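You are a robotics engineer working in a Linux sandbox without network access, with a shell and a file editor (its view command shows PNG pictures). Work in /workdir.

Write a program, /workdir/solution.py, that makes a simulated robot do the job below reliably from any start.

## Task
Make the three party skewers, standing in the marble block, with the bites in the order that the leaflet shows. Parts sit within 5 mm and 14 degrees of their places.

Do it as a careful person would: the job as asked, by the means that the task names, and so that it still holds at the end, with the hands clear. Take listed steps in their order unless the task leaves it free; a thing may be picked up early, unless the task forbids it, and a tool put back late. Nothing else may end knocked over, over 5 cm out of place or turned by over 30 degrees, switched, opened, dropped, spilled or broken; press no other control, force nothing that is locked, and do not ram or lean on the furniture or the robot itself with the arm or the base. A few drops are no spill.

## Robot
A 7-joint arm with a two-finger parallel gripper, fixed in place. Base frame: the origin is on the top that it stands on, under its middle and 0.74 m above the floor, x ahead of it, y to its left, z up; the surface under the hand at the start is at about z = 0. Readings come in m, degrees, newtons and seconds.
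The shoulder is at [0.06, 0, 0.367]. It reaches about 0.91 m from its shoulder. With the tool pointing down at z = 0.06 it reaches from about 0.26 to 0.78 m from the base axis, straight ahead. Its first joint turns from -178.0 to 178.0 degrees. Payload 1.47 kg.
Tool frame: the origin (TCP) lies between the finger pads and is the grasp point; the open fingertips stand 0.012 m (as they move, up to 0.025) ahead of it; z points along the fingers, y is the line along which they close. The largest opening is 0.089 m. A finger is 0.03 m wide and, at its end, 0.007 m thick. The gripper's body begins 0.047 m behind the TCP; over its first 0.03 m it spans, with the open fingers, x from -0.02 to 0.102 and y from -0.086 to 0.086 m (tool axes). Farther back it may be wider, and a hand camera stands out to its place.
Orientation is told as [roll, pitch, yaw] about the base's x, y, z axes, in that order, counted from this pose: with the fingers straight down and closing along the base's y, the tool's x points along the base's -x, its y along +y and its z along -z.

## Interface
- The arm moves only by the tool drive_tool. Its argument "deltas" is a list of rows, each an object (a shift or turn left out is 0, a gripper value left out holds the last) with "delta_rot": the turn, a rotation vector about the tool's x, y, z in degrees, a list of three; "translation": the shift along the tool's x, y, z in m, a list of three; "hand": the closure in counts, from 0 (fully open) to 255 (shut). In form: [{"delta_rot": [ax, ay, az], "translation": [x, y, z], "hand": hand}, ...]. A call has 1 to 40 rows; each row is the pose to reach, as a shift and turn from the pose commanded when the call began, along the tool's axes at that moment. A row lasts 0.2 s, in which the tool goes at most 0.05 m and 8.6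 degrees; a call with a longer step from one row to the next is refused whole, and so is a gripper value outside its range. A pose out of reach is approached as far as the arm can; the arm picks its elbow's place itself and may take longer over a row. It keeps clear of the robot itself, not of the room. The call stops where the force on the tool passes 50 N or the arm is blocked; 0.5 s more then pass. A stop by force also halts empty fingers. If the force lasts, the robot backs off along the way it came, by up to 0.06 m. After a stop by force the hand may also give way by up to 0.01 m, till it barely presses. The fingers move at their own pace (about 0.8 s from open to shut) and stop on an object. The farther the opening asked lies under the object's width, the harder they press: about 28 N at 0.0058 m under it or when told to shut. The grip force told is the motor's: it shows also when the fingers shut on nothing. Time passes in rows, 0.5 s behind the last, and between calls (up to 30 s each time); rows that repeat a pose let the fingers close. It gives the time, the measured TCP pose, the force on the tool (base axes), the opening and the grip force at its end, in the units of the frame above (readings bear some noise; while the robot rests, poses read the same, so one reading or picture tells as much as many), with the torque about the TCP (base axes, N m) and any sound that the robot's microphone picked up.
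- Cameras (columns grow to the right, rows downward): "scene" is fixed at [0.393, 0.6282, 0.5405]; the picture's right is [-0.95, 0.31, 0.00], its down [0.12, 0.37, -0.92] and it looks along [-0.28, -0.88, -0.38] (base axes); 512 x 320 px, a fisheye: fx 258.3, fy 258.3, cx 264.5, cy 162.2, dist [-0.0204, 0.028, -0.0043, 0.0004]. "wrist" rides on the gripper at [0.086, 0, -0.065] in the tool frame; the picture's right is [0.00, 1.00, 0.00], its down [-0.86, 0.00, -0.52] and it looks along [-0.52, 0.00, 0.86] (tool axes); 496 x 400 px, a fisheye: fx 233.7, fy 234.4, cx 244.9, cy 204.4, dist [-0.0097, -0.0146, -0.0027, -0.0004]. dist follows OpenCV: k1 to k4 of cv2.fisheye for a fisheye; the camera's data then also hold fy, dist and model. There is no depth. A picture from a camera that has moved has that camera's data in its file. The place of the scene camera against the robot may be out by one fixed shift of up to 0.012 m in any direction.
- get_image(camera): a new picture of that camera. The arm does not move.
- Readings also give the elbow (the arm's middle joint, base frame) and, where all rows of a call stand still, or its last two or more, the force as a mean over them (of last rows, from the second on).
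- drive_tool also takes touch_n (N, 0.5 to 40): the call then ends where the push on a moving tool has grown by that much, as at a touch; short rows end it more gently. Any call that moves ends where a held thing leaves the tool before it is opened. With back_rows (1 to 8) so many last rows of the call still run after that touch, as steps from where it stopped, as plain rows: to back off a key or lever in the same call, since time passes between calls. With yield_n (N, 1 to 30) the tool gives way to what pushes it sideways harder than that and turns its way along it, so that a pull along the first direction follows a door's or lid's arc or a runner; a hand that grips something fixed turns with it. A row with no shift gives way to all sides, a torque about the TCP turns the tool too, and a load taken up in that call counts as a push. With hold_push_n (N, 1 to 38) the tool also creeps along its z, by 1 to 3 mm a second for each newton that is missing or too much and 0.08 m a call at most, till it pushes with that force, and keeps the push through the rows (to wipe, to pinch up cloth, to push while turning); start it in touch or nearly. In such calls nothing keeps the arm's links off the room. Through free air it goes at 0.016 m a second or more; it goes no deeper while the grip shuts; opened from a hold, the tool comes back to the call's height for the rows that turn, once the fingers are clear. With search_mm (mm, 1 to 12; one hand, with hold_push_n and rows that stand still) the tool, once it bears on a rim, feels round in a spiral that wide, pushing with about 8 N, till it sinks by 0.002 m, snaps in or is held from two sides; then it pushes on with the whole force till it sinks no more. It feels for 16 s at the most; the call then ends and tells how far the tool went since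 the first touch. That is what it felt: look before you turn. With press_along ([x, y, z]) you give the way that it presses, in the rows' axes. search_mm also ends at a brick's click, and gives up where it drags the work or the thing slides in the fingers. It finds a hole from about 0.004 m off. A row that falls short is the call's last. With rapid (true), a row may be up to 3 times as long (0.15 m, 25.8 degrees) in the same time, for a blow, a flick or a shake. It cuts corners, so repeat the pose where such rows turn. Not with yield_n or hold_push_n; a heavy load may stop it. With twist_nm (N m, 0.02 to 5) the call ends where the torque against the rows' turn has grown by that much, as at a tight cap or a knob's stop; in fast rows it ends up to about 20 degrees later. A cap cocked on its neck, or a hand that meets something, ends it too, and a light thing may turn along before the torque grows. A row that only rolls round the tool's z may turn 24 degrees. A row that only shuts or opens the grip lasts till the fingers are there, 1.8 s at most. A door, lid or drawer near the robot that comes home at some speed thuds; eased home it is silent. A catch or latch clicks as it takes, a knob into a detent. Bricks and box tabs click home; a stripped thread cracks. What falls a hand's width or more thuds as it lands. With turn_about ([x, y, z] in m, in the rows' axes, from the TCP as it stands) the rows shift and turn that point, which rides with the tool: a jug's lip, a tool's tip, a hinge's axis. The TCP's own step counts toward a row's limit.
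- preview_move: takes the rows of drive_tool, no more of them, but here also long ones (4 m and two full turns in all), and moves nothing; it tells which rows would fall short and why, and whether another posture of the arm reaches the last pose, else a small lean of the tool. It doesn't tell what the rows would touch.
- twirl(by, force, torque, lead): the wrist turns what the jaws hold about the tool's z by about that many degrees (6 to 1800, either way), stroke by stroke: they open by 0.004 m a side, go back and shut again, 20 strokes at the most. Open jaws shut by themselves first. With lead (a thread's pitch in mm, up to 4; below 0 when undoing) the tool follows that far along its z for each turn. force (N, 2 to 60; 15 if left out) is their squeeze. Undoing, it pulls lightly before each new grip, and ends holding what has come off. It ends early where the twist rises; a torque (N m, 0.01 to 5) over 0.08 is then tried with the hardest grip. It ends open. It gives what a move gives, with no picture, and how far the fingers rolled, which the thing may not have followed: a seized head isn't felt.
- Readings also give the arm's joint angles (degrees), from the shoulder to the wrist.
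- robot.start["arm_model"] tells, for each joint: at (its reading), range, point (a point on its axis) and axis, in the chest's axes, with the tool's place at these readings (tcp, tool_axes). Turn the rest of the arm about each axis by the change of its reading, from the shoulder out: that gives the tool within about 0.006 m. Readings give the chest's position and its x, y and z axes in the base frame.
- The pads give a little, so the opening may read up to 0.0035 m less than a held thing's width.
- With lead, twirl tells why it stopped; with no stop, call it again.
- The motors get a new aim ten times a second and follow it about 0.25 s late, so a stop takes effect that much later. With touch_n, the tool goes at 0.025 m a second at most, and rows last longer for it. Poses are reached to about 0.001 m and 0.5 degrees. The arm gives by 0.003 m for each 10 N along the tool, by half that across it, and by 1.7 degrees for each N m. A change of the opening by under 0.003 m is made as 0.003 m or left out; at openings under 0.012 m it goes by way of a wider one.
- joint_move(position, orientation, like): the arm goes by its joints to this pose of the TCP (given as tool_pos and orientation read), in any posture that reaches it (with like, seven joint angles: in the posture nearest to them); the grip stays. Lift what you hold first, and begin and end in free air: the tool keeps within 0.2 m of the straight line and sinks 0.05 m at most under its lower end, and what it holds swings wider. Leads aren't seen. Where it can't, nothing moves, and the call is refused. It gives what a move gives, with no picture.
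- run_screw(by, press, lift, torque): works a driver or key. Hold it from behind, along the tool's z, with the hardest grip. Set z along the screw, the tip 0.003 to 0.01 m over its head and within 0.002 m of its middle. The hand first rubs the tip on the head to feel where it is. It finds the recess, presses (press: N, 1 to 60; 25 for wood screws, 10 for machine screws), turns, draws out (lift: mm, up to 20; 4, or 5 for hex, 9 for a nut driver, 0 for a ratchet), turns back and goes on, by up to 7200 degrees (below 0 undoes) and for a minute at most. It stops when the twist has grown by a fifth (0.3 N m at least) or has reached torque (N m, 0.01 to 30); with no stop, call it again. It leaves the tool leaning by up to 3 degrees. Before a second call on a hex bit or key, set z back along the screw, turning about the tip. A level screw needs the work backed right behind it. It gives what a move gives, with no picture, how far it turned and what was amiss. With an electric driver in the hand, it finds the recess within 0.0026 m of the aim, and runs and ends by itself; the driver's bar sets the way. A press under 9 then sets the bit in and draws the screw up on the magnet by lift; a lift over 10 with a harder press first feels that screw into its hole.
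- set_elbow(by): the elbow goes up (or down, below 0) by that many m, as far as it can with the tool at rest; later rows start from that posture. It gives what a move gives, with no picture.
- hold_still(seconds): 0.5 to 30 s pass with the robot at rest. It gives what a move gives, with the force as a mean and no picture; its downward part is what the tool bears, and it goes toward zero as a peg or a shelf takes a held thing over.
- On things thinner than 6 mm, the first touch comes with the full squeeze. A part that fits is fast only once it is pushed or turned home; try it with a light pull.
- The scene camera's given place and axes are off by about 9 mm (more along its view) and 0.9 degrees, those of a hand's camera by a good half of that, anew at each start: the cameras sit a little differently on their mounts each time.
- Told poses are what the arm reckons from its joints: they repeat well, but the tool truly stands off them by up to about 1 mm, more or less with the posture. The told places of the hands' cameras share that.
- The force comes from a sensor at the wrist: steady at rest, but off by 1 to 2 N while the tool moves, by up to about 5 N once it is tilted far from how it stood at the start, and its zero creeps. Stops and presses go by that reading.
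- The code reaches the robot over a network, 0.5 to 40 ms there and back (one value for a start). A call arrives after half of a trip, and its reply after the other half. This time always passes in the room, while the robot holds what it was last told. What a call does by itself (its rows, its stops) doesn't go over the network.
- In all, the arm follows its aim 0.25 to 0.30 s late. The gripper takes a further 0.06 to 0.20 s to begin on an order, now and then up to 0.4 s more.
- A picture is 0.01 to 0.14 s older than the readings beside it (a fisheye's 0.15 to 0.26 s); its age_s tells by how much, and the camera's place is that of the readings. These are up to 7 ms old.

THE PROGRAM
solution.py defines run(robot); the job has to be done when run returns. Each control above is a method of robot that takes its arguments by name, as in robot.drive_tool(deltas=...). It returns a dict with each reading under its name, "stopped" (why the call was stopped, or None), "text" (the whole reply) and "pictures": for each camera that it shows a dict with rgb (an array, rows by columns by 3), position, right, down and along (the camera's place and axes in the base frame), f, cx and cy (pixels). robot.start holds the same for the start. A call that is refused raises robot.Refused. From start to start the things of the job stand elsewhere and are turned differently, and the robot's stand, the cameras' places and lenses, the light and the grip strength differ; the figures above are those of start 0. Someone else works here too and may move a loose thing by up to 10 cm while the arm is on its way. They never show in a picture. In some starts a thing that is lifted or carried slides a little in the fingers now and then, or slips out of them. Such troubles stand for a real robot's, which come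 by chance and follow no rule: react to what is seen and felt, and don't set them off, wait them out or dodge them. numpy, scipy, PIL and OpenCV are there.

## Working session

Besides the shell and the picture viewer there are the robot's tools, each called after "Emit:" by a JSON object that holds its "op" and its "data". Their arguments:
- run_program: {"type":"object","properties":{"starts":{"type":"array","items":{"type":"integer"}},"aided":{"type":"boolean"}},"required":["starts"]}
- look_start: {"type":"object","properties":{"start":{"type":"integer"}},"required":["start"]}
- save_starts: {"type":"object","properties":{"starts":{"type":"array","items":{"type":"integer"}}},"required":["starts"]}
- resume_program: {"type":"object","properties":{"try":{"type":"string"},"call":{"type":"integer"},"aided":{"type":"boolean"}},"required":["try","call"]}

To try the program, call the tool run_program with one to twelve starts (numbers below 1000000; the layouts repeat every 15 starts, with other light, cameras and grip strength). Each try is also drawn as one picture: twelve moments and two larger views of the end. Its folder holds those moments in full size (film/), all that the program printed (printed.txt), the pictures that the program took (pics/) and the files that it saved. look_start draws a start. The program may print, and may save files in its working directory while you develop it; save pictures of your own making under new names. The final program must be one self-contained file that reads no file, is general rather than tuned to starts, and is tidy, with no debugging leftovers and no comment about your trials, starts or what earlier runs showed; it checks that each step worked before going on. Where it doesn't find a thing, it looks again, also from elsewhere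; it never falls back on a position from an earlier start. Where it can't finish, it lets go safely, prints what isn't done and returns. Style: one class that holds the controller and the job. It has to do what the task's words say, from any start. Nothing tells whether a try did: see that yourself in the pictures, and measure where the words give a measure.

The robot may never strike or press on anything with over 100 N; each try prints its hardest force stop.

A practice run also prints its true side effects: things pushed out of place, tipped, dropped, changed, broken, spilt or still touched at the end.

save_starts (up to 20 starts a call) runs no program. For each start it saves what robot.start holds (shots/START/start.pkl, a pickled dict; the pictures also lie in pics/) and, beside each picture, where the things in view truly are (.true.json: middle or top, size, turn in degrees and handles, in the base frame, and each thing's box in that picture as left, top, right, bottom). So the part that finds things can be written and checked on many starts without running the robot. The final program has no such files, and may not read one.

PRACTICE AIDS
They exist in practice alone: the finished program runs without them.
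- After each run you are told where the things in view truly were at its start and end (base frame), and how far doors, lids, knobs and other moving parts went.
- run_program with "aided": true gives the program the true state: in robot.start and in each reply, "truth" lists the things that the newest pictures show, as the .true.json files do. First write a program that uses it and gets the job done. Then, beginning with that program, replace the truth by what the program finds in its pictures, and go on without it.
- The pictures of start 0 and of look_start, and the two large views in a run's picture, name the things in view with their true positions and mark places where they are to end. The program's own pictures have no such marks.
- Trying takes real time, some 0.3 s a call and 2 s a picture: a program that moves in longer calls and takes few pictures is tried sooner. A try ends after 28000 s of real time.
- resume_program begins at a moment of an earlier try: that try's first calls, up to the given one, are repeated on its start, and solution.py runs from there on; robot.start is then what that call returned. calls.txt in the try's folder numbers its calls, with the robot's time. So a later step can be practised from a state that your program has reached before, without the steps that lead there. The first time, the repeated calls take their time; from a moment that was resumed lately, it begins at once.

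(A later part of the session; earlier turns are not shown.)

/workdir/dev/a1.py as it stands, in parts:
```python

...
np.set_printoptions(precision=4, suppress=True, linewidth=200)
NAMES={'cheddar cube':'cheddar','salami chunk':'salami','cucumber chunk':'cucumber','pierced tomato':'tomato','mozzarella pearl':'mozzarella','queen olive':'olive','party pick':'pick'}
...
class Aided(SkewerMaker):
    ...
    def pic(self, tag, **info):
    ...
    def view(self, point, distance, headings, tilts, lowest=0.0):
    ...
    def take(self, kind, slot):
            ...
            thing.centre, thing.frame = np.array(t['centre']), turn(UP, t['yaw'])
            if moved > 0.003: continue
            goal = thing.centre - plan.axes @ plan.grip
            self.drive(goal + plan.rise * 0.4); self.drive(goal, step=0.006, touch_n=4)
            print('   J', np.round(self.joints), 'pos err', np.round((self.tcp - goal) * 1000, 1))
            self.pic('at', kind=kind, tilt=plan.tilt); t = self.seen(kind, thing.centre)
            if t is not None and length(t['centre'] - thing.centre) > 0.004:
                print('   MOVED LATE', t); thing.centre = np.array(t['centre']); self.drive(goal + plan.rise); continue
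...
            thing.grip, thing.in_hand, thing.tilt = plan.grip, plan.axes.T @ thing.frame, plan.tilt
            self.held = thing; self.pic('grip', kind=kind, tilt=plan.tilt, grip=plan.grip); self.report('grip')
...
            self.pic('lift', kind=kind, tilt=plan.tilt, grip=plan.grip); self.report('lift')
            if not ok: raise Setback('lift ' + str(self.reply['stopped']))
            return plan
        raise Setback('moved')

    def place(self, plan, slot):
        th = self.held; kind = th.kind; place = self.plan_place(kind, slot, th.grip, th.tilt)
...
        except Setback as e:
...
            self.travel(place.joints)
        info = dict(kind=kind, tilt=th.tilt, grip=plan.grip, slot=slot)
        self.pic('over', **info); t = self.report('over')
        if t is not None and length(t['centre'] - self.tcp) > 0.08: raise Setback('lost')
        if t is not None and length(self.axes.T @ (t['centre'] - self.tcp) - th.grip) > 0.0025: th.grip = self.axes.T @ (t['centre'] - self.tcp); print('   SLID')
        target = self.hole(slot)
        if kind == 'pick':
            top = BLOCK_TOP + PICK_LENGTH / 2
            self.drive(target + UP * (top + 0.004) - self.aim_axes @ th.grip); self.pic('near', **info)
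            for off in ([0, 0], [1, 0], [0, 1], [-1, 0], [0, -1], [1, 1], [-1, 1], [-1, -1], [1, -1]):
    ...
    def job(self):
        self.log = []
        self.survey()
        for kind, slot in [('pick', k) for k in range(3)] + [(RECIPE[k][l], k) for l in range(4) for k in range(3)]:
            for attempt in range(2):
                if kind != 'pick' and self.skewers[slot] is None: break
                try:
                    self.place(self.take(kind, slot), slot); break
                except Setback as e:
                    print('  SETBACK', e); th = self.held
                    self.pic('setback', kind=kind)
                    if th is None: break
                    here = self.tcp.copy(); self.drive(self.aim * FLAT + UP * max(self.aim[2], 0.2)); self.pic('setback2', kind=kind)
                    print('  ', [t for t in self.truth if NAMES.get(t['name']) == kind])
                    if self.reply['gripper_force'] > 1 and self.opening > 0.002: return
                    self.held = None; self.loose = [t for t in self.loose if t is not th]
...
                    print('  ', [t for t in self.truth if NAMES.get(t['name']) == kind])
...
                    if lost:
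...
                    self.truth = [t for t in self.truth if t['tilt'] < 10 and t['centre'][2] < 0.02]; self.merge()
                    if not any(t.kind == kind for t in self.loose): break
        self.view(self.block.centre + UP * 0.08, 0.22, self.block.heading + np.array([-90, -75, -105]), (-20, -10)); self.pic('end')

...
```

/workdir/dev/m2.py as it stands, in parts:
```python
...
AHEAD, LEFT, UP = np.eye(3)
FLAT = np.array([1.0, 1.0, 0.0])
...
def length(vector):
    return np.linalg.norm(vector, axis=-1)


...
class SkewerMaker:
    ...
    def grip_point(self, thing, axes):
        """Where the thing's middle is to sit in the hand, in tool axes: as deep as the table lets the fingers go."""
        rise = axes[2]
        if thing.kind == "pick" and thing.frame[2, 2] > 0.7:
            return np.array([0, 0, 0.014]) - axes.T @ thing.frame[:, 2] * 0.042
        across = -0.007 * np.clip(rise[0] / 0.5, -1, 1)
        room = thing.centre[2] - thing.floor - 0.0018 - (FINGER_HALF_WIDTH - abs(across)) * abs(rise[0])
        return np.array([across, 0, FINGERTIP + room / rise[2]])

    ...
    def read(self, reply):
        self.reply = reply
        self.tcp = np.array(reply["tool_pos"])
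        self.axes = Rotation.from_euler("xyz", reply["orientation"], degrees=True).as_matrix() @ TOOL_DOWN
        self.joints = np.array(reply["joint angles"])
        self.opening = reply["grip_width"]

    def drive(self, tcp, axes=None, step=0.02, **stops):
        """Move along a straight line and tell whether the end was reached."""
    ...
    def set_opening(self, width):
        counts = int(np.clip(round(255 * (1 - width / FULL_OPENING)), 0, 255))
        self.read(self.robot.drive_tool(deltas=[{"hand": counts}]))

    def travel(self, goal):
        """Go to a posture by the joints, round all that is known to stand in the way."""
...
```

Emit:
{"op": "run_program", "data": {"starts": [0,3,5,12], "aided": true}}

```text
start 0: the program ran to its end; ended at 409 s after 352 calls; force stops 0; side effects: none; picture: runs/016_start0/film.png
truly, at the start (base frame, m): marble block middle [0.284, 0.358, 0.016], turned -101.0 degrees; party pick middle [0.389, 0.677, 0.074], turned -88.0 degrees; cucumber chunk middle [0.221, 0.612, 0.012], turned -88.0 degrees; mozzarella pearl middle [0.25, 0.082, 0.015], turned -89.0 degrees; pierced tomato middle [0.251, 0.016, 0.016], turned -89.0 degrees; queen olive middle [0.249, 0.148, 0.015], turned -89.0 degrees; party pick middle [0.391, 0.617, 0.074], turned -88.0 degrees; salami chunk middle [0.223, 0.546, 0.012], turned -88.0 degrees; cheddar cube middle [0.219, 0.677, 0.014], turned -88.0 degrees; cucumber chunk middle [0.308, 0.548, 0.012], turned -88.0 degrees; pierced tomato middle [0.339, 0.149, 0.016], turned -89.0 degrees; party pick middle [0.393, 0.557, 0.074], turned -88.0 degrees; cheddar cube middle [0.306, 0.614, 0.014], turned -88.0 degrees; salami chunk middle [0.304, 0.68,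 0.012], turned -88.0 degrees; mozzarella pearl middle [0.341, 0.017, 0.015], turned -89.0 degrees; queen olive middle [0.34, 0.083, 0.015], turned -89.0 degrees
truly, at the end (base frame, m): marble block middle [0.284, 0.358, 0.016], turned -101.0 degrees; cucumber chunk middle [0.221, 0.612, 0.012], turned -88.0 degrees; mozzarella pearl middle [0.251, 0.082, 0.015], turned -96.0 degrees; pierced tomato middle [0.251, 0.015, 0.016], turned -89.0 degrees; queen olive middle [0.25, 0.147, 0.015], turned -96.0 degrees; party pick middle [0.391, 0.617, 0.074], turned -88.0 degrees; salami chunk middle [0.223, 0.546, 0.012], turned -88.0 degrees; cheddar cube middle [0.219, 0.677, 0.014], turned -88.0 degrees; cucumber chunk middle [0.308, 0.548, 0.012], turned -88.0 degrees; pierced tomato middle [0.338, 0.15, 0.016], turned -89.0 degrees; party pick middle [0.393, 0.557, 0.074], turned -88.0 degrees; cheddar cube middle [0.306, 0.614, 0.014], turned -88.0 degrees; mozzarella pearl middle [0.341, 0.017, 0.015], turned -81.0 degrees; queen olive middle [0.34, 0.083, 0.015], turned -89.0 degrees; bite tray middle [0.295, 0.082, 0.006], turned -89.0 degrees; party skewers leaflet middle [0.559, 0.354, 0.133], turned -93.0 degrees
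   !! 308.2 stopped in row 1: the held thing left the tool; the commanded pose is now the measured one [] [0.2526, 0.1497, 0.0351] [0.0, 0.1, 0.0] 0.0207 0.0

start 3: the program ran to its end; ended at 334 s after 303 calls; force stops 0; side effects: none; picture: runs/016_start3/film.png
truly, at the start (base frame, m): marble block middle [0.439, 0.077, 0.016], turned -141.0 degrees; party pick middle [0.74, 0.205, 0.074], turned -145.0 degrees; cucumber chunk middle [0.594, 0.31, 0.012], turned -145.0 degrees; mozzarella pearl middle [0.249, -0.095, 0.015], turned -134.0 degrees; pierced tomato middle [0.203, -0.142, 0.016], turned -134.0 degrees; queen olive middle [0.295, -0.047, 0.015], turned -134.0 degrees; party pick middle [0.69, 0.171, 0.074], turned -145.0 degrees; salami chunk middle [0.539, 0.273, 0.012], turned -145.0 degrees; cheddar cube middle [0.648, 0.348, 0.014], turned -145.0 degrees; cucumber chunk middle [0.588, 0.203, 0.012], turned -145.0 degrees; pierced tomato middle [0.359, -0.11, 0.016], turned -134.0 degrees; party pick middle [0.641, 0.136, 0.074], turned -145.0 degrees; cheddar cube middle [0.642, 0.24, 0.014], turned -145.0 degrees; salami chunk middle [0.696, 0.278, 0.012], turned -145.0 degrees; mozzarella pearl middle [0.267, -0.205, 0.015], turned -134.0 degrees; queen olive middle [0.313, -0.157, 0.015], turned -134.0 degrees
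truly, at the end (base frame, m): marble block middle [0.439, 0.077, 0.016], turned -141.0 degrees; party pick middle [0.74, 0.205, 0.074], turned -145.0 degrees; cucumber chunk middle [0.594, 0.31, 0.012], turned -145.0 degrees; mozzarella pearl middle [0.249, -0.096, 0.015], turned -141.0 degrees; pierced tomato middle [0.202, -0.142, 0.016], turned -135.0 degrees; queen olive middle [0.254, 0.003, 0.015], turned -135.0 degrees; party pick middle [0.69, 0.171, 0.074], turned -145.0 degrees; salami chunk middle [0.539, 0.273, 0.012], turned -145.0 degrees; cheddar cube middle [0.648, 0.348, 0.014], turned -145.0 degrees; cucumber chunk middle [0.588, 0.203, 0.012], turned -145.0 degrees; pierced tomato middle [0.36, -0.111, 0.016], turned -126.0 degrees; party pick middle [0.641, 0.136, 0.074], turned -145.0 degrees; cheddar cube middle [0.642, 0.24, 0.014], turned -145.0 degrees; salami chunk middle [0.696, 0.278, 0.012], turned -145.0 degrees; mozzarella pearl middle [0.268, -0.206, 0.015], turned -142.0 degrees; queen olive middle [0.314, -0.158, 0.015], turned -126.0 degrees

start 5: the program ran to its end; ended at 394 s after 351 calls; force stops 0; side effects: none; picture: runs/016_start5/film.png
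truly, at the start (base frame, m): marble block middle [0.471, -0.07, 0.016], turned -44.0 degrees; party pick middle [0.317, 0.216, 0.074], turned -41.0 degrees; cucumber chunk middle [0.249, 0.049, 0.012], turned -41.0 degrees; mozzarella pearl middle [0.636, -0.289, 0.015], turned -42.0 degrees; pierced tomato middle [0.685, -0.333, 0.016], turned -42.0 degrees; queen olive middle [0.587, -0.245, 0.015], turned -42.0 degrees; party pick middle [0.362, 0.177, 0.074], turned -41.0 degrees; salami chunk middle [0.298, 0.006, 0.012], turned -41.0 degrees; cheddar cube middle [0.2, 0.093, 0.014], turned -41.0 degrees; cucumber chunk middle [0.355, 0.069, 0.012], turned -41.0 degrees; pierced tomato middle [0.648, -0.178, 0.016], turned -42.0 degrees; party pick middle [0.407, 0.137, 0.074], turned -41.0 degrees; cheddar cube middle [0.305, 0.113, 0.014], turned -41.0 degrees; salami chunk middle [0.256, 0.157, 0.012], turned -41.0 degrees; mozzarella pearl middle [0.746, -0.266, 0.015], turned -42.0 degrees; queen olive middle [0.697, -0.222, 0.015], turned -42.0 degrees
truly, at the end (base frame, m): marble block middle [0.471, -0.07, 0.016], turned -44.0 degrees; party pick middle [0.317, 0.216, 0.074], turned -41.0 degrees; cucumber chunk middle [0.249, 0.049, 0.012], turned -41.0 degrees; mozzarella pearl middle [0.636, -0.289, 0.015], turned -49.0 degrees; pierced tomato middle [0.685, -0.332, 0.016], turned -35.0 degrees; queen olive middle [0.587, -0.245, 0.015], turned -42.0 degrees; party pick middle [0.362, 0.177, 0.074], turned -41.0 degrees; salami chunk middle [0.298, 0.006, 0.012], turned -41.0 degrees; cheddar cube middle [0.2, 0.093, 0.014], turned -41.0 degrees; cucumber chunk middle [0.355, 0.069, 0.012], turned -41.0 degrees; pierced tomato middle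 [0.648, -0.178, 0.016], turned -50.0 degrees; party pick middle [0.407, 0.137, 0.074], turned -41.0 degrees; cheddar cube middle [0.305, 0.113, 0.014], turned -41.0 degrees; salami chunk middle [0.256, 0.157, 0.012], turned -41.0 degrees; mozzarella pearl middle [0.746, -0.266, 0.015], turned -50.0 degrees; queen olive middle [0.696, -0.221, 0.015], turned -35.0 degrees

start 12: the program ran to its end; ended at 327 s after 302 calls; force stops 0; side effects: none; picture: runs/016_start12/film.png
truly, at the start (base frame, m): marble block middle [0.279, -0.334, 0.016], turned -102.0 degrees; party pick middle [0.401, -0.035, 0.074], turned -90.0 degrees; cucumber chunk middle [0.231, -0.095, 0.012], turned -90.0 degrees; mozzarella pearl middle [0.243, -0.626, 0.015], turned -85.0 degrees; pierced tomato middle [0.248, -0.691, 0.016], turned -85.0 degrees; queen olive middle [0.237, -0.56, 0.015], turned -85.0 degrees; party pick middle [0.401, -0.095, 0.074], turned -90.0 degrees; salami chunk middle [0.231, -0.161, 0.012], turned -90.0 degrees; cheddar cube middle [0.231, -0.029, 0.014], turned -90.0 degrees; cucumber chunk middle [0.316, -0.161, 0.012], turned -90.0 degrees; pierced tomato middle [0.327, -0.552, 0.016], turned -85.0 degrees; party pick middle [0.401, -0.155, 0.074], turned -90.0 degrees; cheddar cube middle [0.316, -0.095, 0.014], turned -90.0 degrees; salami chunk middle [0.316, -0.029, 0.012], turned -90.0 degrees; mozzarella pearl middle [0.338, -0.684, 0.015], turned -85.0 degrees; bite tray middle [0.288, -0.622, 0.006], turned -85.0 degrees
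truly, at the end (base frame, m): marble block middle [0.279, -0.334, 0.016], turned -102.0 degrees; cucumber chunk middle [0.231, -0.095, 0.012], turned -90.0 degrees; mozzarella pearl middle [0.188, -0.557, 0.015], turned -85.0 degrees; pierced tomato middle [0.248, -0.69, 0.016], turned -78.0 degrees; queen olive middle [0.237, -0.56, 0.015], turned -85.0 degrees; party pick middle [0.401, -0.095, 0.074], turned -90.0 degrees; salami chunk middle [0.231, -0.161, 0.012], turned -90.0 degrees; cheddar cube middle [0.231, -0.029, 0.014], turned -90.0 degrees; cucumber chunk middle [0.316, -0.161, 0.012], turned -90.0 degrees; pierced tomato middle [0.327, -0.552, 0.016], turned -93.0 degrees; party pick middle [0.401, -0.155, 0.074], turned -90.0 degrees; cheddar cube middle [0.316, -0.095, 0.014], turned -90.0 degrees; salami chunk middle [0.316, -0.029, 0.012], turned -90.0 degrees; mozzarella pearl middle [0.338, -0.683, 0.015], turned -93.0 degrees; queen olive middle [0.331, -0.618, 0.015], turned -77.0 degrees; bite tray middle [0.288, -0.622, 0.006], turned -85.0 degrees
   !! 62.7 stopped in row 1: the held thing left the tool; the commanded pose is now the measured one [] [0.3392, -0.6804, 0.0344] [0.0, -0.7, -1.3] 0.026 1.0
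```

```bash
cd /workdir && head -32 runs/016_start0/res.txt | cut -c1-300; cat runs/016_start*/res.txt | grep -E '^(mozz|olive|tomato)' | sort -s -k1,2
```

```text
['stopped', 'text', 'every row is in reach', 'truth', 'pictures'] every row is in reach
clock: 4.6
tool_pos: [0.266, 0.3566, 0.32]
orientation: [0.0, 19.9, 3.9]
ft_force: [0.1, 0.5, 0.3]
mean force: [0.11, 0.44, 0.23]
wrist_torque: [-0.08, -0.01, 0.03]
grip_width: 0.0399
gripper_force: 0.1
joint angles: [49.5, -0.3, 2.4, 117.8, 15.1, 76.6, -137.3]
elbow: [0.091, 0.0401, 0.6599]
joints allow a turn about the tool's z of: [310.0, -30.0]
chest position: [0.0, 0.0001, 0.3671]
chest axes: [[1.0, 0.0, 0.0], [0.0, 1.0, 0.0], [0.0, 0.0, 1.0]]
empty 30.0: 2.6 s 29.9 > 29.9
empty 29.0: 0.7 s 29.9 > 29.9
empty 28.0: 1.2 s 27.2 > 27.2
empty 26.0: 0.7 s 27.2 > 27.2
empty 24.5: 1.3 s 24.0 > 24.0
empty 25.5: 0.8 s 24.0 > 24.0
empty 27.5: 1.3 s 27.2 > 27.2
empty 24.0: 1.3 s 24.0 > 24.0
empty 22.0: 1.3 s 21.3 > 21.3
empty 20.0: 0.7 s 21.3 > 21.3
mozzarella 23.3 -30 1.2 25.7 4.9>25.7 4.3 | 1.2 25.2 5.0>25.2 4.9 | 1.7 31.3 0.1>23.6 0.0 | 1.1 23.6 0.0>23.6 0.0 | 1.2 23.6 0.1>23.6 0.1 | 1.2 23.6 0.0>23.6 0.1 | 1.2 23.6 0.1>23.6 0.1 | 1.1 23.6 0.1>23.6 0.0 | 1.1 23.6 0.1>23.6 0.0 | 1.1 23.6 0.1>23.6 0.0 | 1.2 23.6 0.0>23.6 0.0 | 1.2 23.6 0.1>23.
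mozzarella 22.6 30 1.5 24.8 8.3>24.8 7.7 | 1.7 24.8 7.3>24.8 7.1 | 1.7 24.8 7.1>24.8 6.9 | 1.4 24.5 7.4>24.5 7.1 | 1.4 24.5 6.0>24.5 5.1 | 1.4 24.5 5.8>24.5 5.6 | 1.9 24.5 5.8>24.5 5.7 | 0.9 24.5 6.2>24.5 5.7 | 1.9 24.5 5.8>24.5 6.0 | 1.4 24.5 6.1>24.5 5.6 | 1.3 24.5 5.6>24.5 5.9 | 0.9 24.0 8.3>24.5
tomato 23.3 30 1.4 25.7 9.0>25.7 8.8 | 1.9 25.7 7.5>25.7 7.8 | 1.7 26.0 7.0>26.0 6.6 | 1.6 26.0 7.4>26.0 7.0 | 1.7 26.0 7.4>26.0 7.0 | 1.7 25.7 8.3>25.7 8.7 | 1.7 26.0 6.3>26.0 6.6 | 1.2 25.7 8.2>25.7 8.7 | 1.0 25.7 8.9>25.7 8.6 | 0.9 25.7 9.3>26.0 6.7 | 2.1 25.7 8.8>25.7 8.9 | 1.9 25.7 7.6>25.7 7.9
tomato 22.6 -30 1.9 25.2 8.7>25.2 9.5 | 1.7 25.2 9.2>25.2 9.3 | 2.1 25.2 9.0>25.2 9.7 | 1.5 25.7 7.6>25.7 7.6 | 1.1 25.2 9.8>25.2 9.6 | 1.7 25.2 9.9>25.2 9.8 | 1.7 25.2 9.3>25.2 9.3 | 1.6 25.2 9.1>25.2 9.8 | 1.7 25.2 9.5>25.2 9.6 | 1.7 25.2 9.8>25.2 9.2 | 1.7 25.2 8.9>25.2 9.7 | 1.7 25.2 9.7>25.2 9.
olive 17.4 -30 1.2 19.2 6.1>19.2 5.2 | 1.0 19.2 5.9>19.2 4.9 | 1.1 18.9 5.2>18.9 5.8 | 1.1 18.9 3.5>18.9 2.9 | 2.2 20.7 0.0>17.2 0.8 | 1.0 17.2 0.7>17.2 0.0 | 1.0 17.2 0.1>17.2 0.0 | 1.1 17.2 0.1>17.2 0.1 | 1.1 17.2 0.1>17.2 0.2 | 1.2 17.2 0.0>17.2 0.1 | 1.2 17.2 0.1>17.2 0.1 | 1.2 17.2 0.1>17.2 0.1
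olive 16.7 30 1.2 19.6 9.3>19.6 9.4 | 1.9 19.6 8.9>19.6 9.1 | 1.7 19.6 8.3>19.6 9.4 | 1.2 19.6 9.9>19.6 9.9 | 1.7 19.6 9.1>19.6 8.5 | 1.5 19.6 9.2>19.6 9.3 | 1.7 19.6 9.0>19.6 9.3 | 1.2 19.6 9.6>19.6 10.5 | 1.8 19.6 9.6>19.6 9.1 | 1.7 19.6 8.5>19.6 8.7 | 1.7 19.6 8.9>19.6 8.8 | 1.7 19.6 9.4>19.6 9.4
mozzarella 22.6 30 1.5 24.8 8.3>24.8 7.7 | 1.7 24.8 7.3>24.8 7.1 | 1.7 24.8 7.1>24.8 6.9 | 1.4 24.5 7.4>24.5 7.1 | 1.4 24.5 6.0>24.5 5.1 | 1.4 24.5 5.8>24.5 5.6 | 1.9 24.5 5.8>24.5 5.7 | 0.9 24.5 6.2>24.5 5.7 | 1.9 24.5 5.8>24.5 6.0 | 1.4 24.5 6.1>24.5 5.6 | 1.3 24.5 5.6>24.5 5.9 | 0.9 24.0 8.3>24.5 6.2
mozzarella 22.6 30 1.2 25.2 5.3>25.2 5.0 | 1.1 24.8 5.1>24.8 4.9 | 1.1 24.8 5.4>24.8 5.5 | 1.2 24.4 4.9>24.4 5.1 | 1.2 24.8 3.6>24.8 3.1 | 1.2 24.4 5.0>24.4 4.1 | 1.2 24.4 3.3>24.4 4.1 | 1.2 24.4 4.5>24.4 4.8 | 1.2 24.4 3.7>24.4 3.3 | 1.2 24.4 4.1>24.4 4.9 | 1.2 24.4 3.0>24.4 3.8 | 1.1 24.4 4.6>24.4 4.1
mozzarella 22.6 30 1.8 25.2 6.7>25.2 6.6 | 1.2 25.2 5.9>25.2 5.2 | 1.2 24.9 6.8>24.9 6.6 | 1.2 24.9 5.8>24.9 5.1 | 1.2 24.9 4.7>24.9 5.4 | 1.2 24.9 5.1>24.9 4.9 | 1.4 24.3 5.2>24.3 5.2 | 1.2 24.0 6.1>24.3 5.4 | 1.2 24.3 4.0>24.3 3.9 | 1.0 24.3 4.7>24.3 4.7 | 1.2 24.0 5.2>24.0 5.8 | 1.2 24.3 3.6>24.3 3.5
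mozzarella 23.3 -30 1.2 25.7 4.9>25.7 4.3 | 1.2 25.2 5.0>25.2 4.9 | 1.7 31.3 0.1>23.6 0.0 | 1.1 23.6 0.0>23.6 0.0 | 1.2 23.6 0.1>23.6 0.1 | 1.2 23.6 0.0>23.6 0.1 | 1.2 23.6 0.1>23.6 0.1 | 1.1 23.6 0.1>23.6 0.0 | 1.1 23.6 0.1>23.6 0.0 | 1.1 23.6 0.1>23.6 0.0 | 1.2 23.6 0.0>23.6 0.0 | 1.2 23.6 0.1>23.6 0.1
mozzarella 23.3 30 1.2 25.6 3.7>25.6 4.6 | 1.2 25.2 5.2>25.2 5.4 | 1.0 25.2 4.9>25.2 4.5 | 1.1 24.8 5.3>24.8 5.6 | 1.1 24.8 3.3>24.8 3.4 | 2.0 26.0 1.0>24.1 1.4 | 0.9 24.1 0.7>24.1 0.4 | 1.2 23.7 1.3>23.7 1.7 | 1.2 24.1 0.6>24.1 0.5 | 1.2 24.1 0.8>24.1 0.7 | 1.2 23.7 1.5>23.7 1.8 | 1.2 24.1 1.3>24.1 0.7
mozzarella 23.3 -30 1.2 25.2 4.1>25.2 4.7 | 1.2 25.2 3.1>25.2 2.6 | 1.1 24.8 4.3>24.8 4.7 | 0.9 24.8 2.7>24.8 2.6 | 1.1 24.8 2.6>24.8 3.2 | 1.2 24.8 2.6>24.8 2.8 | 1.2 24.8 2.2>24.8 2.6 | 1.2 24.8 2.6>24.8 2.6 | 1.2 24.8 2.6>24.8 2.4 | 1.2 24.8 3.0>24.8 2.9 | 1.2 24.8 2.4>24.8 2.4 | 1.2 24.8 3.1>24.8 2.5
mozzarella 23.3 30 2.0 25.2 4.0>25.2 4.4 | 1.2 24.9 5.0>24.9 4.6 | 1.2 25.2 3.0>25.2 3.4 | 1.9 22.8 22.8>23.7 1.4 | 1.2 24.0 0.9>24.0 0.3 | 1.2 24.0 0.7>24.0 0.4 | 1.2 23.7 0.8>23.7 1.0 | 1.2 24.0 0.8>24.0 0.4 | 1.0 23.7 1.3>23.7 2.3 | 1.2 24.0 1.0>24.0 0.1 | 1.0 24.0 0.4>24.0 0.4 | 1.2 23.7 1.2>23.7 1.4
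olive 16.7 30 1.2 19.6 9.3>19.6 9.4 | 1.9 19.6 8.9>19.6 9.1 | 1.7 19.6 8.3>19.6 9.4 | 1.2 19.6 9.9>19.6 9.9 | 1.7 19.6 9.1>19.6 8.5 | 1.5 19.6 9.2>19.6 9.3 | 1.7 19.6 9.0>19.6 9.3 | 1.2 19.6 9.6>19.6 10.5 | 1.8 19.6 9.6>19.6 9.1 | 1.7 19.6 8.5>19.6 8.7 | 1.7 19.6 8.9>19.6 8.8 | 1.7 19.6 9.4>19.6 9.4
olive 16.7 30 1.2 18.9 5.7>18.9 5.6 | 1.1 18.9 5.3>18.9 5.3 | 1.1 18.9 5.2>18.9 4.8 | 1.1 18.9 5.2>18.9 5.1 | 1.4 18.5 5.7>18.5 5.1 | 1.2 18.5 3.7>18.5 3.4 | 1.4 18.5 5.3>18.5 5.6 | 1.2 18.5 3.9>18.5 3.8 | 1.4 18.5 5.2>18.5 4.5 | 1.0 18.5 3.5>18.5 3.7 | 1.4 18.5 5.4>18.5 5.4 | 0.9 18.5 3.8>18.5 4.1
olive 16.7 30 1.1 19.2 5.4>19.2 5.4 | 1.2 19.2 5.5>19.2 5.7 | 1.2 18.8 4.8>18.8 5.1 | 1.2 18.8 5.0>18.8 5.4 | 1.2 18.3 5.1>18.3 4.9 | 1.2 18.3 3.8>18.3 3.7 | 1.2 18.3 4.9>18.3 4.4 | 1.1 18.3 3.7>18.3 3.3 | 1.5 18.3 4.3>18.3 5.3 | 1.1 18.3 3.3>18.3 3.9 | 1.1 18.3 3.9>18.3 5.1 | 1.2 18.3 3.7>18.3 3.8
olive 16.7 30 1.2 18.9 7.1>18.9 6.5 | 1.2 19.2 5.3>19.2 6.1 | 1.2 18.9 5.1>18.9 4.5 | 1.2 18.9 4.8>18.9 4.8 | 1.2 18.3 5.3>18.3 4.9 | 1.0 18.3 5.1>18.3 5.3 | 1.2 18.0 6.2>18.0 6.2 | 1.2 18.3 4.5>18.3 3.3 | 1.0 18.3 5.5>18.3 5.6 | 1.2 18.3 4.1>18.3 3.7 | 1.2 18.3 4.7>18.3 4.8 | 1.2 18.3 4.8>18.3 5.4
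olive 17.4 -30 1.2 19.2 6.1>19.2 5.2 | 1.0 19.2 5.9>19.2 4.9 | 1.1 18.9 5.2>18.9 5.8 | 1.1 18.9 3.5>18.9 2.9 | 2.2 20.7 0.0>17.2 0.8 | 1.0 17.2 0.7>17.2 0.0 | 1.0 17.2 0.1>17.2 0.0 | 1.1 17.2 0.1>17.2 0.1 | 1.1 17.2 0.1>17.2 0.2 | 1.2 17.2 0.0>17.2 0.1 | 1.2 17.2 0.1>17.2 0.1 | 1.2 17.2 0.1>17.2 0.1
olive 17.4 30 1.2 19.6 6.0>19.6 6.0 | 1.2 19.6 5.4>19.6 5.7 | 1.1 19.6 5.6>19.6 5.5 | 0.9 19.6 5.8>19.6 5.0 | 0.9 19.6 5.3>19.6 5.2 | 1.0 19.6 5.3>19.6 5.8 | 1.2 19.6 5.5>19.6 5.6 | 1.2 19.6 5.7>19.6 5.7 | 1.2 19.6 5.5>19.6 5.5 | 1.2 19.6 5.6>19.6 5.6 | 1.2 19.6 5.9>19.6 5.7 | 1.2 19.6 5.5>19.6 5.7
olive 17.4 30 1.2 19.5 5.4>19.5 5.6 | 1.0 19.5 5.2>19.5 5.7 | 1.2 19.5 4.8>19.5 5.1 | 1.2 19.5 5.3>19.5 5.1 | 1.2 19.5 5.5>19.5 5.5 | 1.2 19.5 5.1>19.5 5.7 | 1.2 19.5 5.6>19.5 5.3 | 1.2 19.5 5.3>19.5 5.4 | 1.0 19.5 4.7>19.5 5.5 | 1.2 19.5 4.7>19.5 5.8 | 1.2 19.5 6.1>19.5 5.7 | 1.2 19.5 5.2>19.5 5.5
tomato 22.6 -30 1.9 25.2 8.7>25.2 9.5 | 1.7 25.2 9.2>25.2 9.3 | 2.1 25.2 9.0>25.2 9.7 | 1.5 25.7 7.6>25.7 7.6 | 1.1 25.2 9.8>25.2 9.6 | 1.7 25.2 9.9>25.2 9.8 | 1.7 25.2 9.3>25.2 9.3 | 1.6 25.2 9.1>25.2 9.8 | 1.7 25.2 9.5>25.2 9.6 | 1.7 25.2 9.8>25.2 9.2 | 1.7 25.2 8.9>25.2 9.7 | 1.7 25.2 9.7>25.2 9.8
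tomato 22.6 30 1.7 25.2 6.8>25.2 7.0 | 1.2 24.8 5.9>24.8 6.2 | 1.1 24.8 5.5>24.8 5.5 | 1.1 24.4 5.3>24.4 4.6 | 1.0 24.1 5.5>24.4 5.2 | 1.2 24.4 3.7>24.4 3.5 | 1.2 24.4 5.2>24.4 5.1 | 1.2 24.1 5.6>24.1 5.4 | 1.2 24.4 3.6>24.4 4.2 | 1.4 24.1 5.8>24.1 6.0 | 1.2 24.4 3.4>24.4 3.8 | 1.3 24.1 5.0>24.1 5.9
tomato 22.6 30 1.1 25.2 5.0>25.2 5.2 | 1.1 25.2 5.1>25.2 4.7 | 1.2 24.8 4.7>24.8 4.9 | 1.2 24.8 4.6>24.8 4.5 | 1.2 24.8 3.0>24.8 2.4 | 1.2 24.4 4.4>24.4 5.0 | 1.2 24.4 3.1>24.4 3.2 | 1.1 24.4 5.0>24.4 4.9 | 1.1 24.4 3.5>24.4 3.6 | 1.1 24.4 4.8>24.4 4.7 | 1.1 24.4 2.8>24.4 3.5 | 1.2 24.4 4.6>24.4 4.5
tomato 22.6 30 1.3 25.2 7.0>25.2 6.6 | 1.8 24.9 6.5>24.9 6.8 | 1.2 24.9 5.4>24.9 5.3 | 1.3 24.9 5.2>24.9 5.2 | 1.2 24.3 4.8>24.3 4.5 | 1.5 24.3 5.4>24.3 5.1 | 1.8 24.0 4.6>24.0 5.6 | 1.2 24.3 4.1>24.3 3.6 | 1.4 24.3 4.8>24.3 5.1 | 1.2 24.3 4.5>24.3 5.8 | 1.3 24.0 6.5>24.0 6.1 | 1.2 24.3 3.9>24.3 3.5
tomato 23.3 30 1.4 25.7 9.0>25.7 8.8 | 1.9 25.7 7.5>25.7 7.8 | 1.7 26.0 7.0>26.0 6.6 | 1.6 26.0 7.4>26.0 7.0 | 1.7 26.0 7.4>26.0 7.0 | 1.7 25.7 8.3>25.7 8.7 | 1.7 26.0 6.3>26.0 6.6 | 1.2 25.7 8.2>25.7 8.7 | 1.0 25.7 8.9>25.7 8.6 | 0.9 25.7 9.3>26.0 6.7 | 2.1 25.7 8.8>25.7 8.9 | 1.9 25.7 7.6>25.7 7.9
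tomato 23.3 30 1.2 25.2 4.7>25.2 5.2 | 1.4 25.2 4.8>25.2 4.6 | 1.2 24.8 5.6>24.8 5.5 | 1.2 25.2 3.7>25.2 4.1 | 1.0 24.8 6.5>26.8 0.1 | 0.9 24.1 1.6>24.1 2.2 | 1.1 24.1 1.1>24.1 0.3 | 1.2 24.1 1.6>24.1 1.6 | 1.2 24.1 0.7>24.1 0.3 | 1.2 24.1 1.8>24.1 1.9 | 1.2 24.1 0.9>24.1 0.6 | 1.2 24.1 2.0>24.1 1.3
tomato 23.3 -30 1.3 26.0 6.5>26.0 6.6 | 1.1 26.0 6.1>26.0 6.1 | 1.2 26.0 6.3>26.0 5.5 | 1.2 26.0 5.7>26.0 6.1 | 1.2 26.0 5.5>26.0 6.0 | 1.0 26.0 5.5>26.0 5.1 | 1.2 26.0 5.4>26.0 5.8 | 0.9 26.0 6.0>26.0 5.5 | 0.9 26.0 5.5>26.0 5.7 | 1.1 26.0 5.6>26.0 5.6 | 0.9 26.0 5.4>26.0 5.3 | 1.2 26.0 5.7>26.0 5.6
tomato 23.3 30 1.8 25.2 6.5>25.2 5.6 | 1.2 25.2 3.8>25.2 3.9 | 1.0 24.9 4.7>24.9 4.4 | 1.2 25.2 3.1>25.2 3.7 | 1.4 24.9 4.5>24.9 4.7 | 1.2 24.9 2.9>24.9 2.9 | 1.1 24.9 2.9>24.9 3.1 | 1.2 24.9 3.1>24.9 2.3 | 1.0 24.9 2.9>24.9 2.8 | 1.2 24.9 2.5>24.9 2.4 | 1.2 24.9 2.6>24.9 2.2 | 1.2 24.9 2.5>24.9 2.7
```

```bash
cd /workdir && python3 - <<'E'
import re
s=open('dev/a1.py').read()
s=s.replace("import pickle, time\n","import pickle, time, builtins\nOUT=open('out.txt','w')\ndef print(*a): builtins.print(*a, file=OUT, flush=True)\n")
old=s[s.index("            width = dict(pick=0"):s.index("            thing.grip, thing.in_hand, thing.tilt")]
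new='''            width = dict(pick=0, cucumber=0.0292, salami=0.0267, cheddar=0.0205, mozzarella=0.0227, tomato=0.0229, olive=0.0169)[kind]
            t0 = self.reply['clock']; self.set_opening(width); f0 = (round(self.reply['clock'] - t0, 1), self.opening, self.reply['gripper_force']); self.read(self.robot.hold_still(seconds=0.5))
            print('   GRIP', kind, round(width, 4), f0, self.opening, self.reply['gripper_force'])
'''
s=s.replace(old,new)
s=s.replace("""            ok = self.drive(self.aim + (UP * 0.04 if kind == 'pick' else plan.rise), step=0.012)
""","""            up = self.aim + (UP * 0.04 if kind == 'pick' else plan.rise); ok = self.drive(up, step=0.012) or self.drive(up, step=0.012)
""")
s=s.replace("""        self.travel(place.joints); info =""","""        try: self.travel(place.joints)
        except Setback as e:
            if self.reply['gripper_force'] < 1.5 or (kind == 'pick' and self.opening < 0.002): raise
            self.travel(place.joints)
        info =""")
s=s.replace("""                    self.set_opening(0.08); self.view(here * FLAT, 0.3, np.arange(0, 360, 30), (20,), 0.2); self.pic('search', kind=kind)
                    print('  ', [t for t in self.truth if NAMES.get(t['name']) == kind])
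""","""                    self.set_opening(0.08); self.view(here * FLAT, 0.4, np.arange(0, 360, 30), (20,), 0.3); self.pic('search', kind=kind)
                    print('  ', [t for t in self.truth if NAMES.get(t['name']) == kind])
                    lost = [t for t in self.truth if NAMES.get(t['name']) == kind and not any(length(l.centre - t['centre']) < 0.01 for l in self.loose) and t['centre'][2] < 0.05]
                    if lost:
                        print('   LOST AT', lost[0], 'from', here)
                        for h in (0, 90, 180, 270):
                            if self.view(np.array(lost[0]['centre']), 0.2, h + np.array([0, -20, 20]), (0, 10), 0.08): self.pic('lost', kind=kind)
""")
open('dev/a1.py','w').write(s)
s=open('dev/m2.py').read()
s=s.replace("thing.floor - 0.0025 -","thing.floor - 0.0018 -")
open('dev/m2.py','w').write(s)
E
cat dev/m2.py dev/a1.py > solution.py; df -h /workdir | tail -1; du -sh runs/012_start33
```

```text
/dev/vda        252G  2.5G   79G   3% /
122M	runs/012_start33
```

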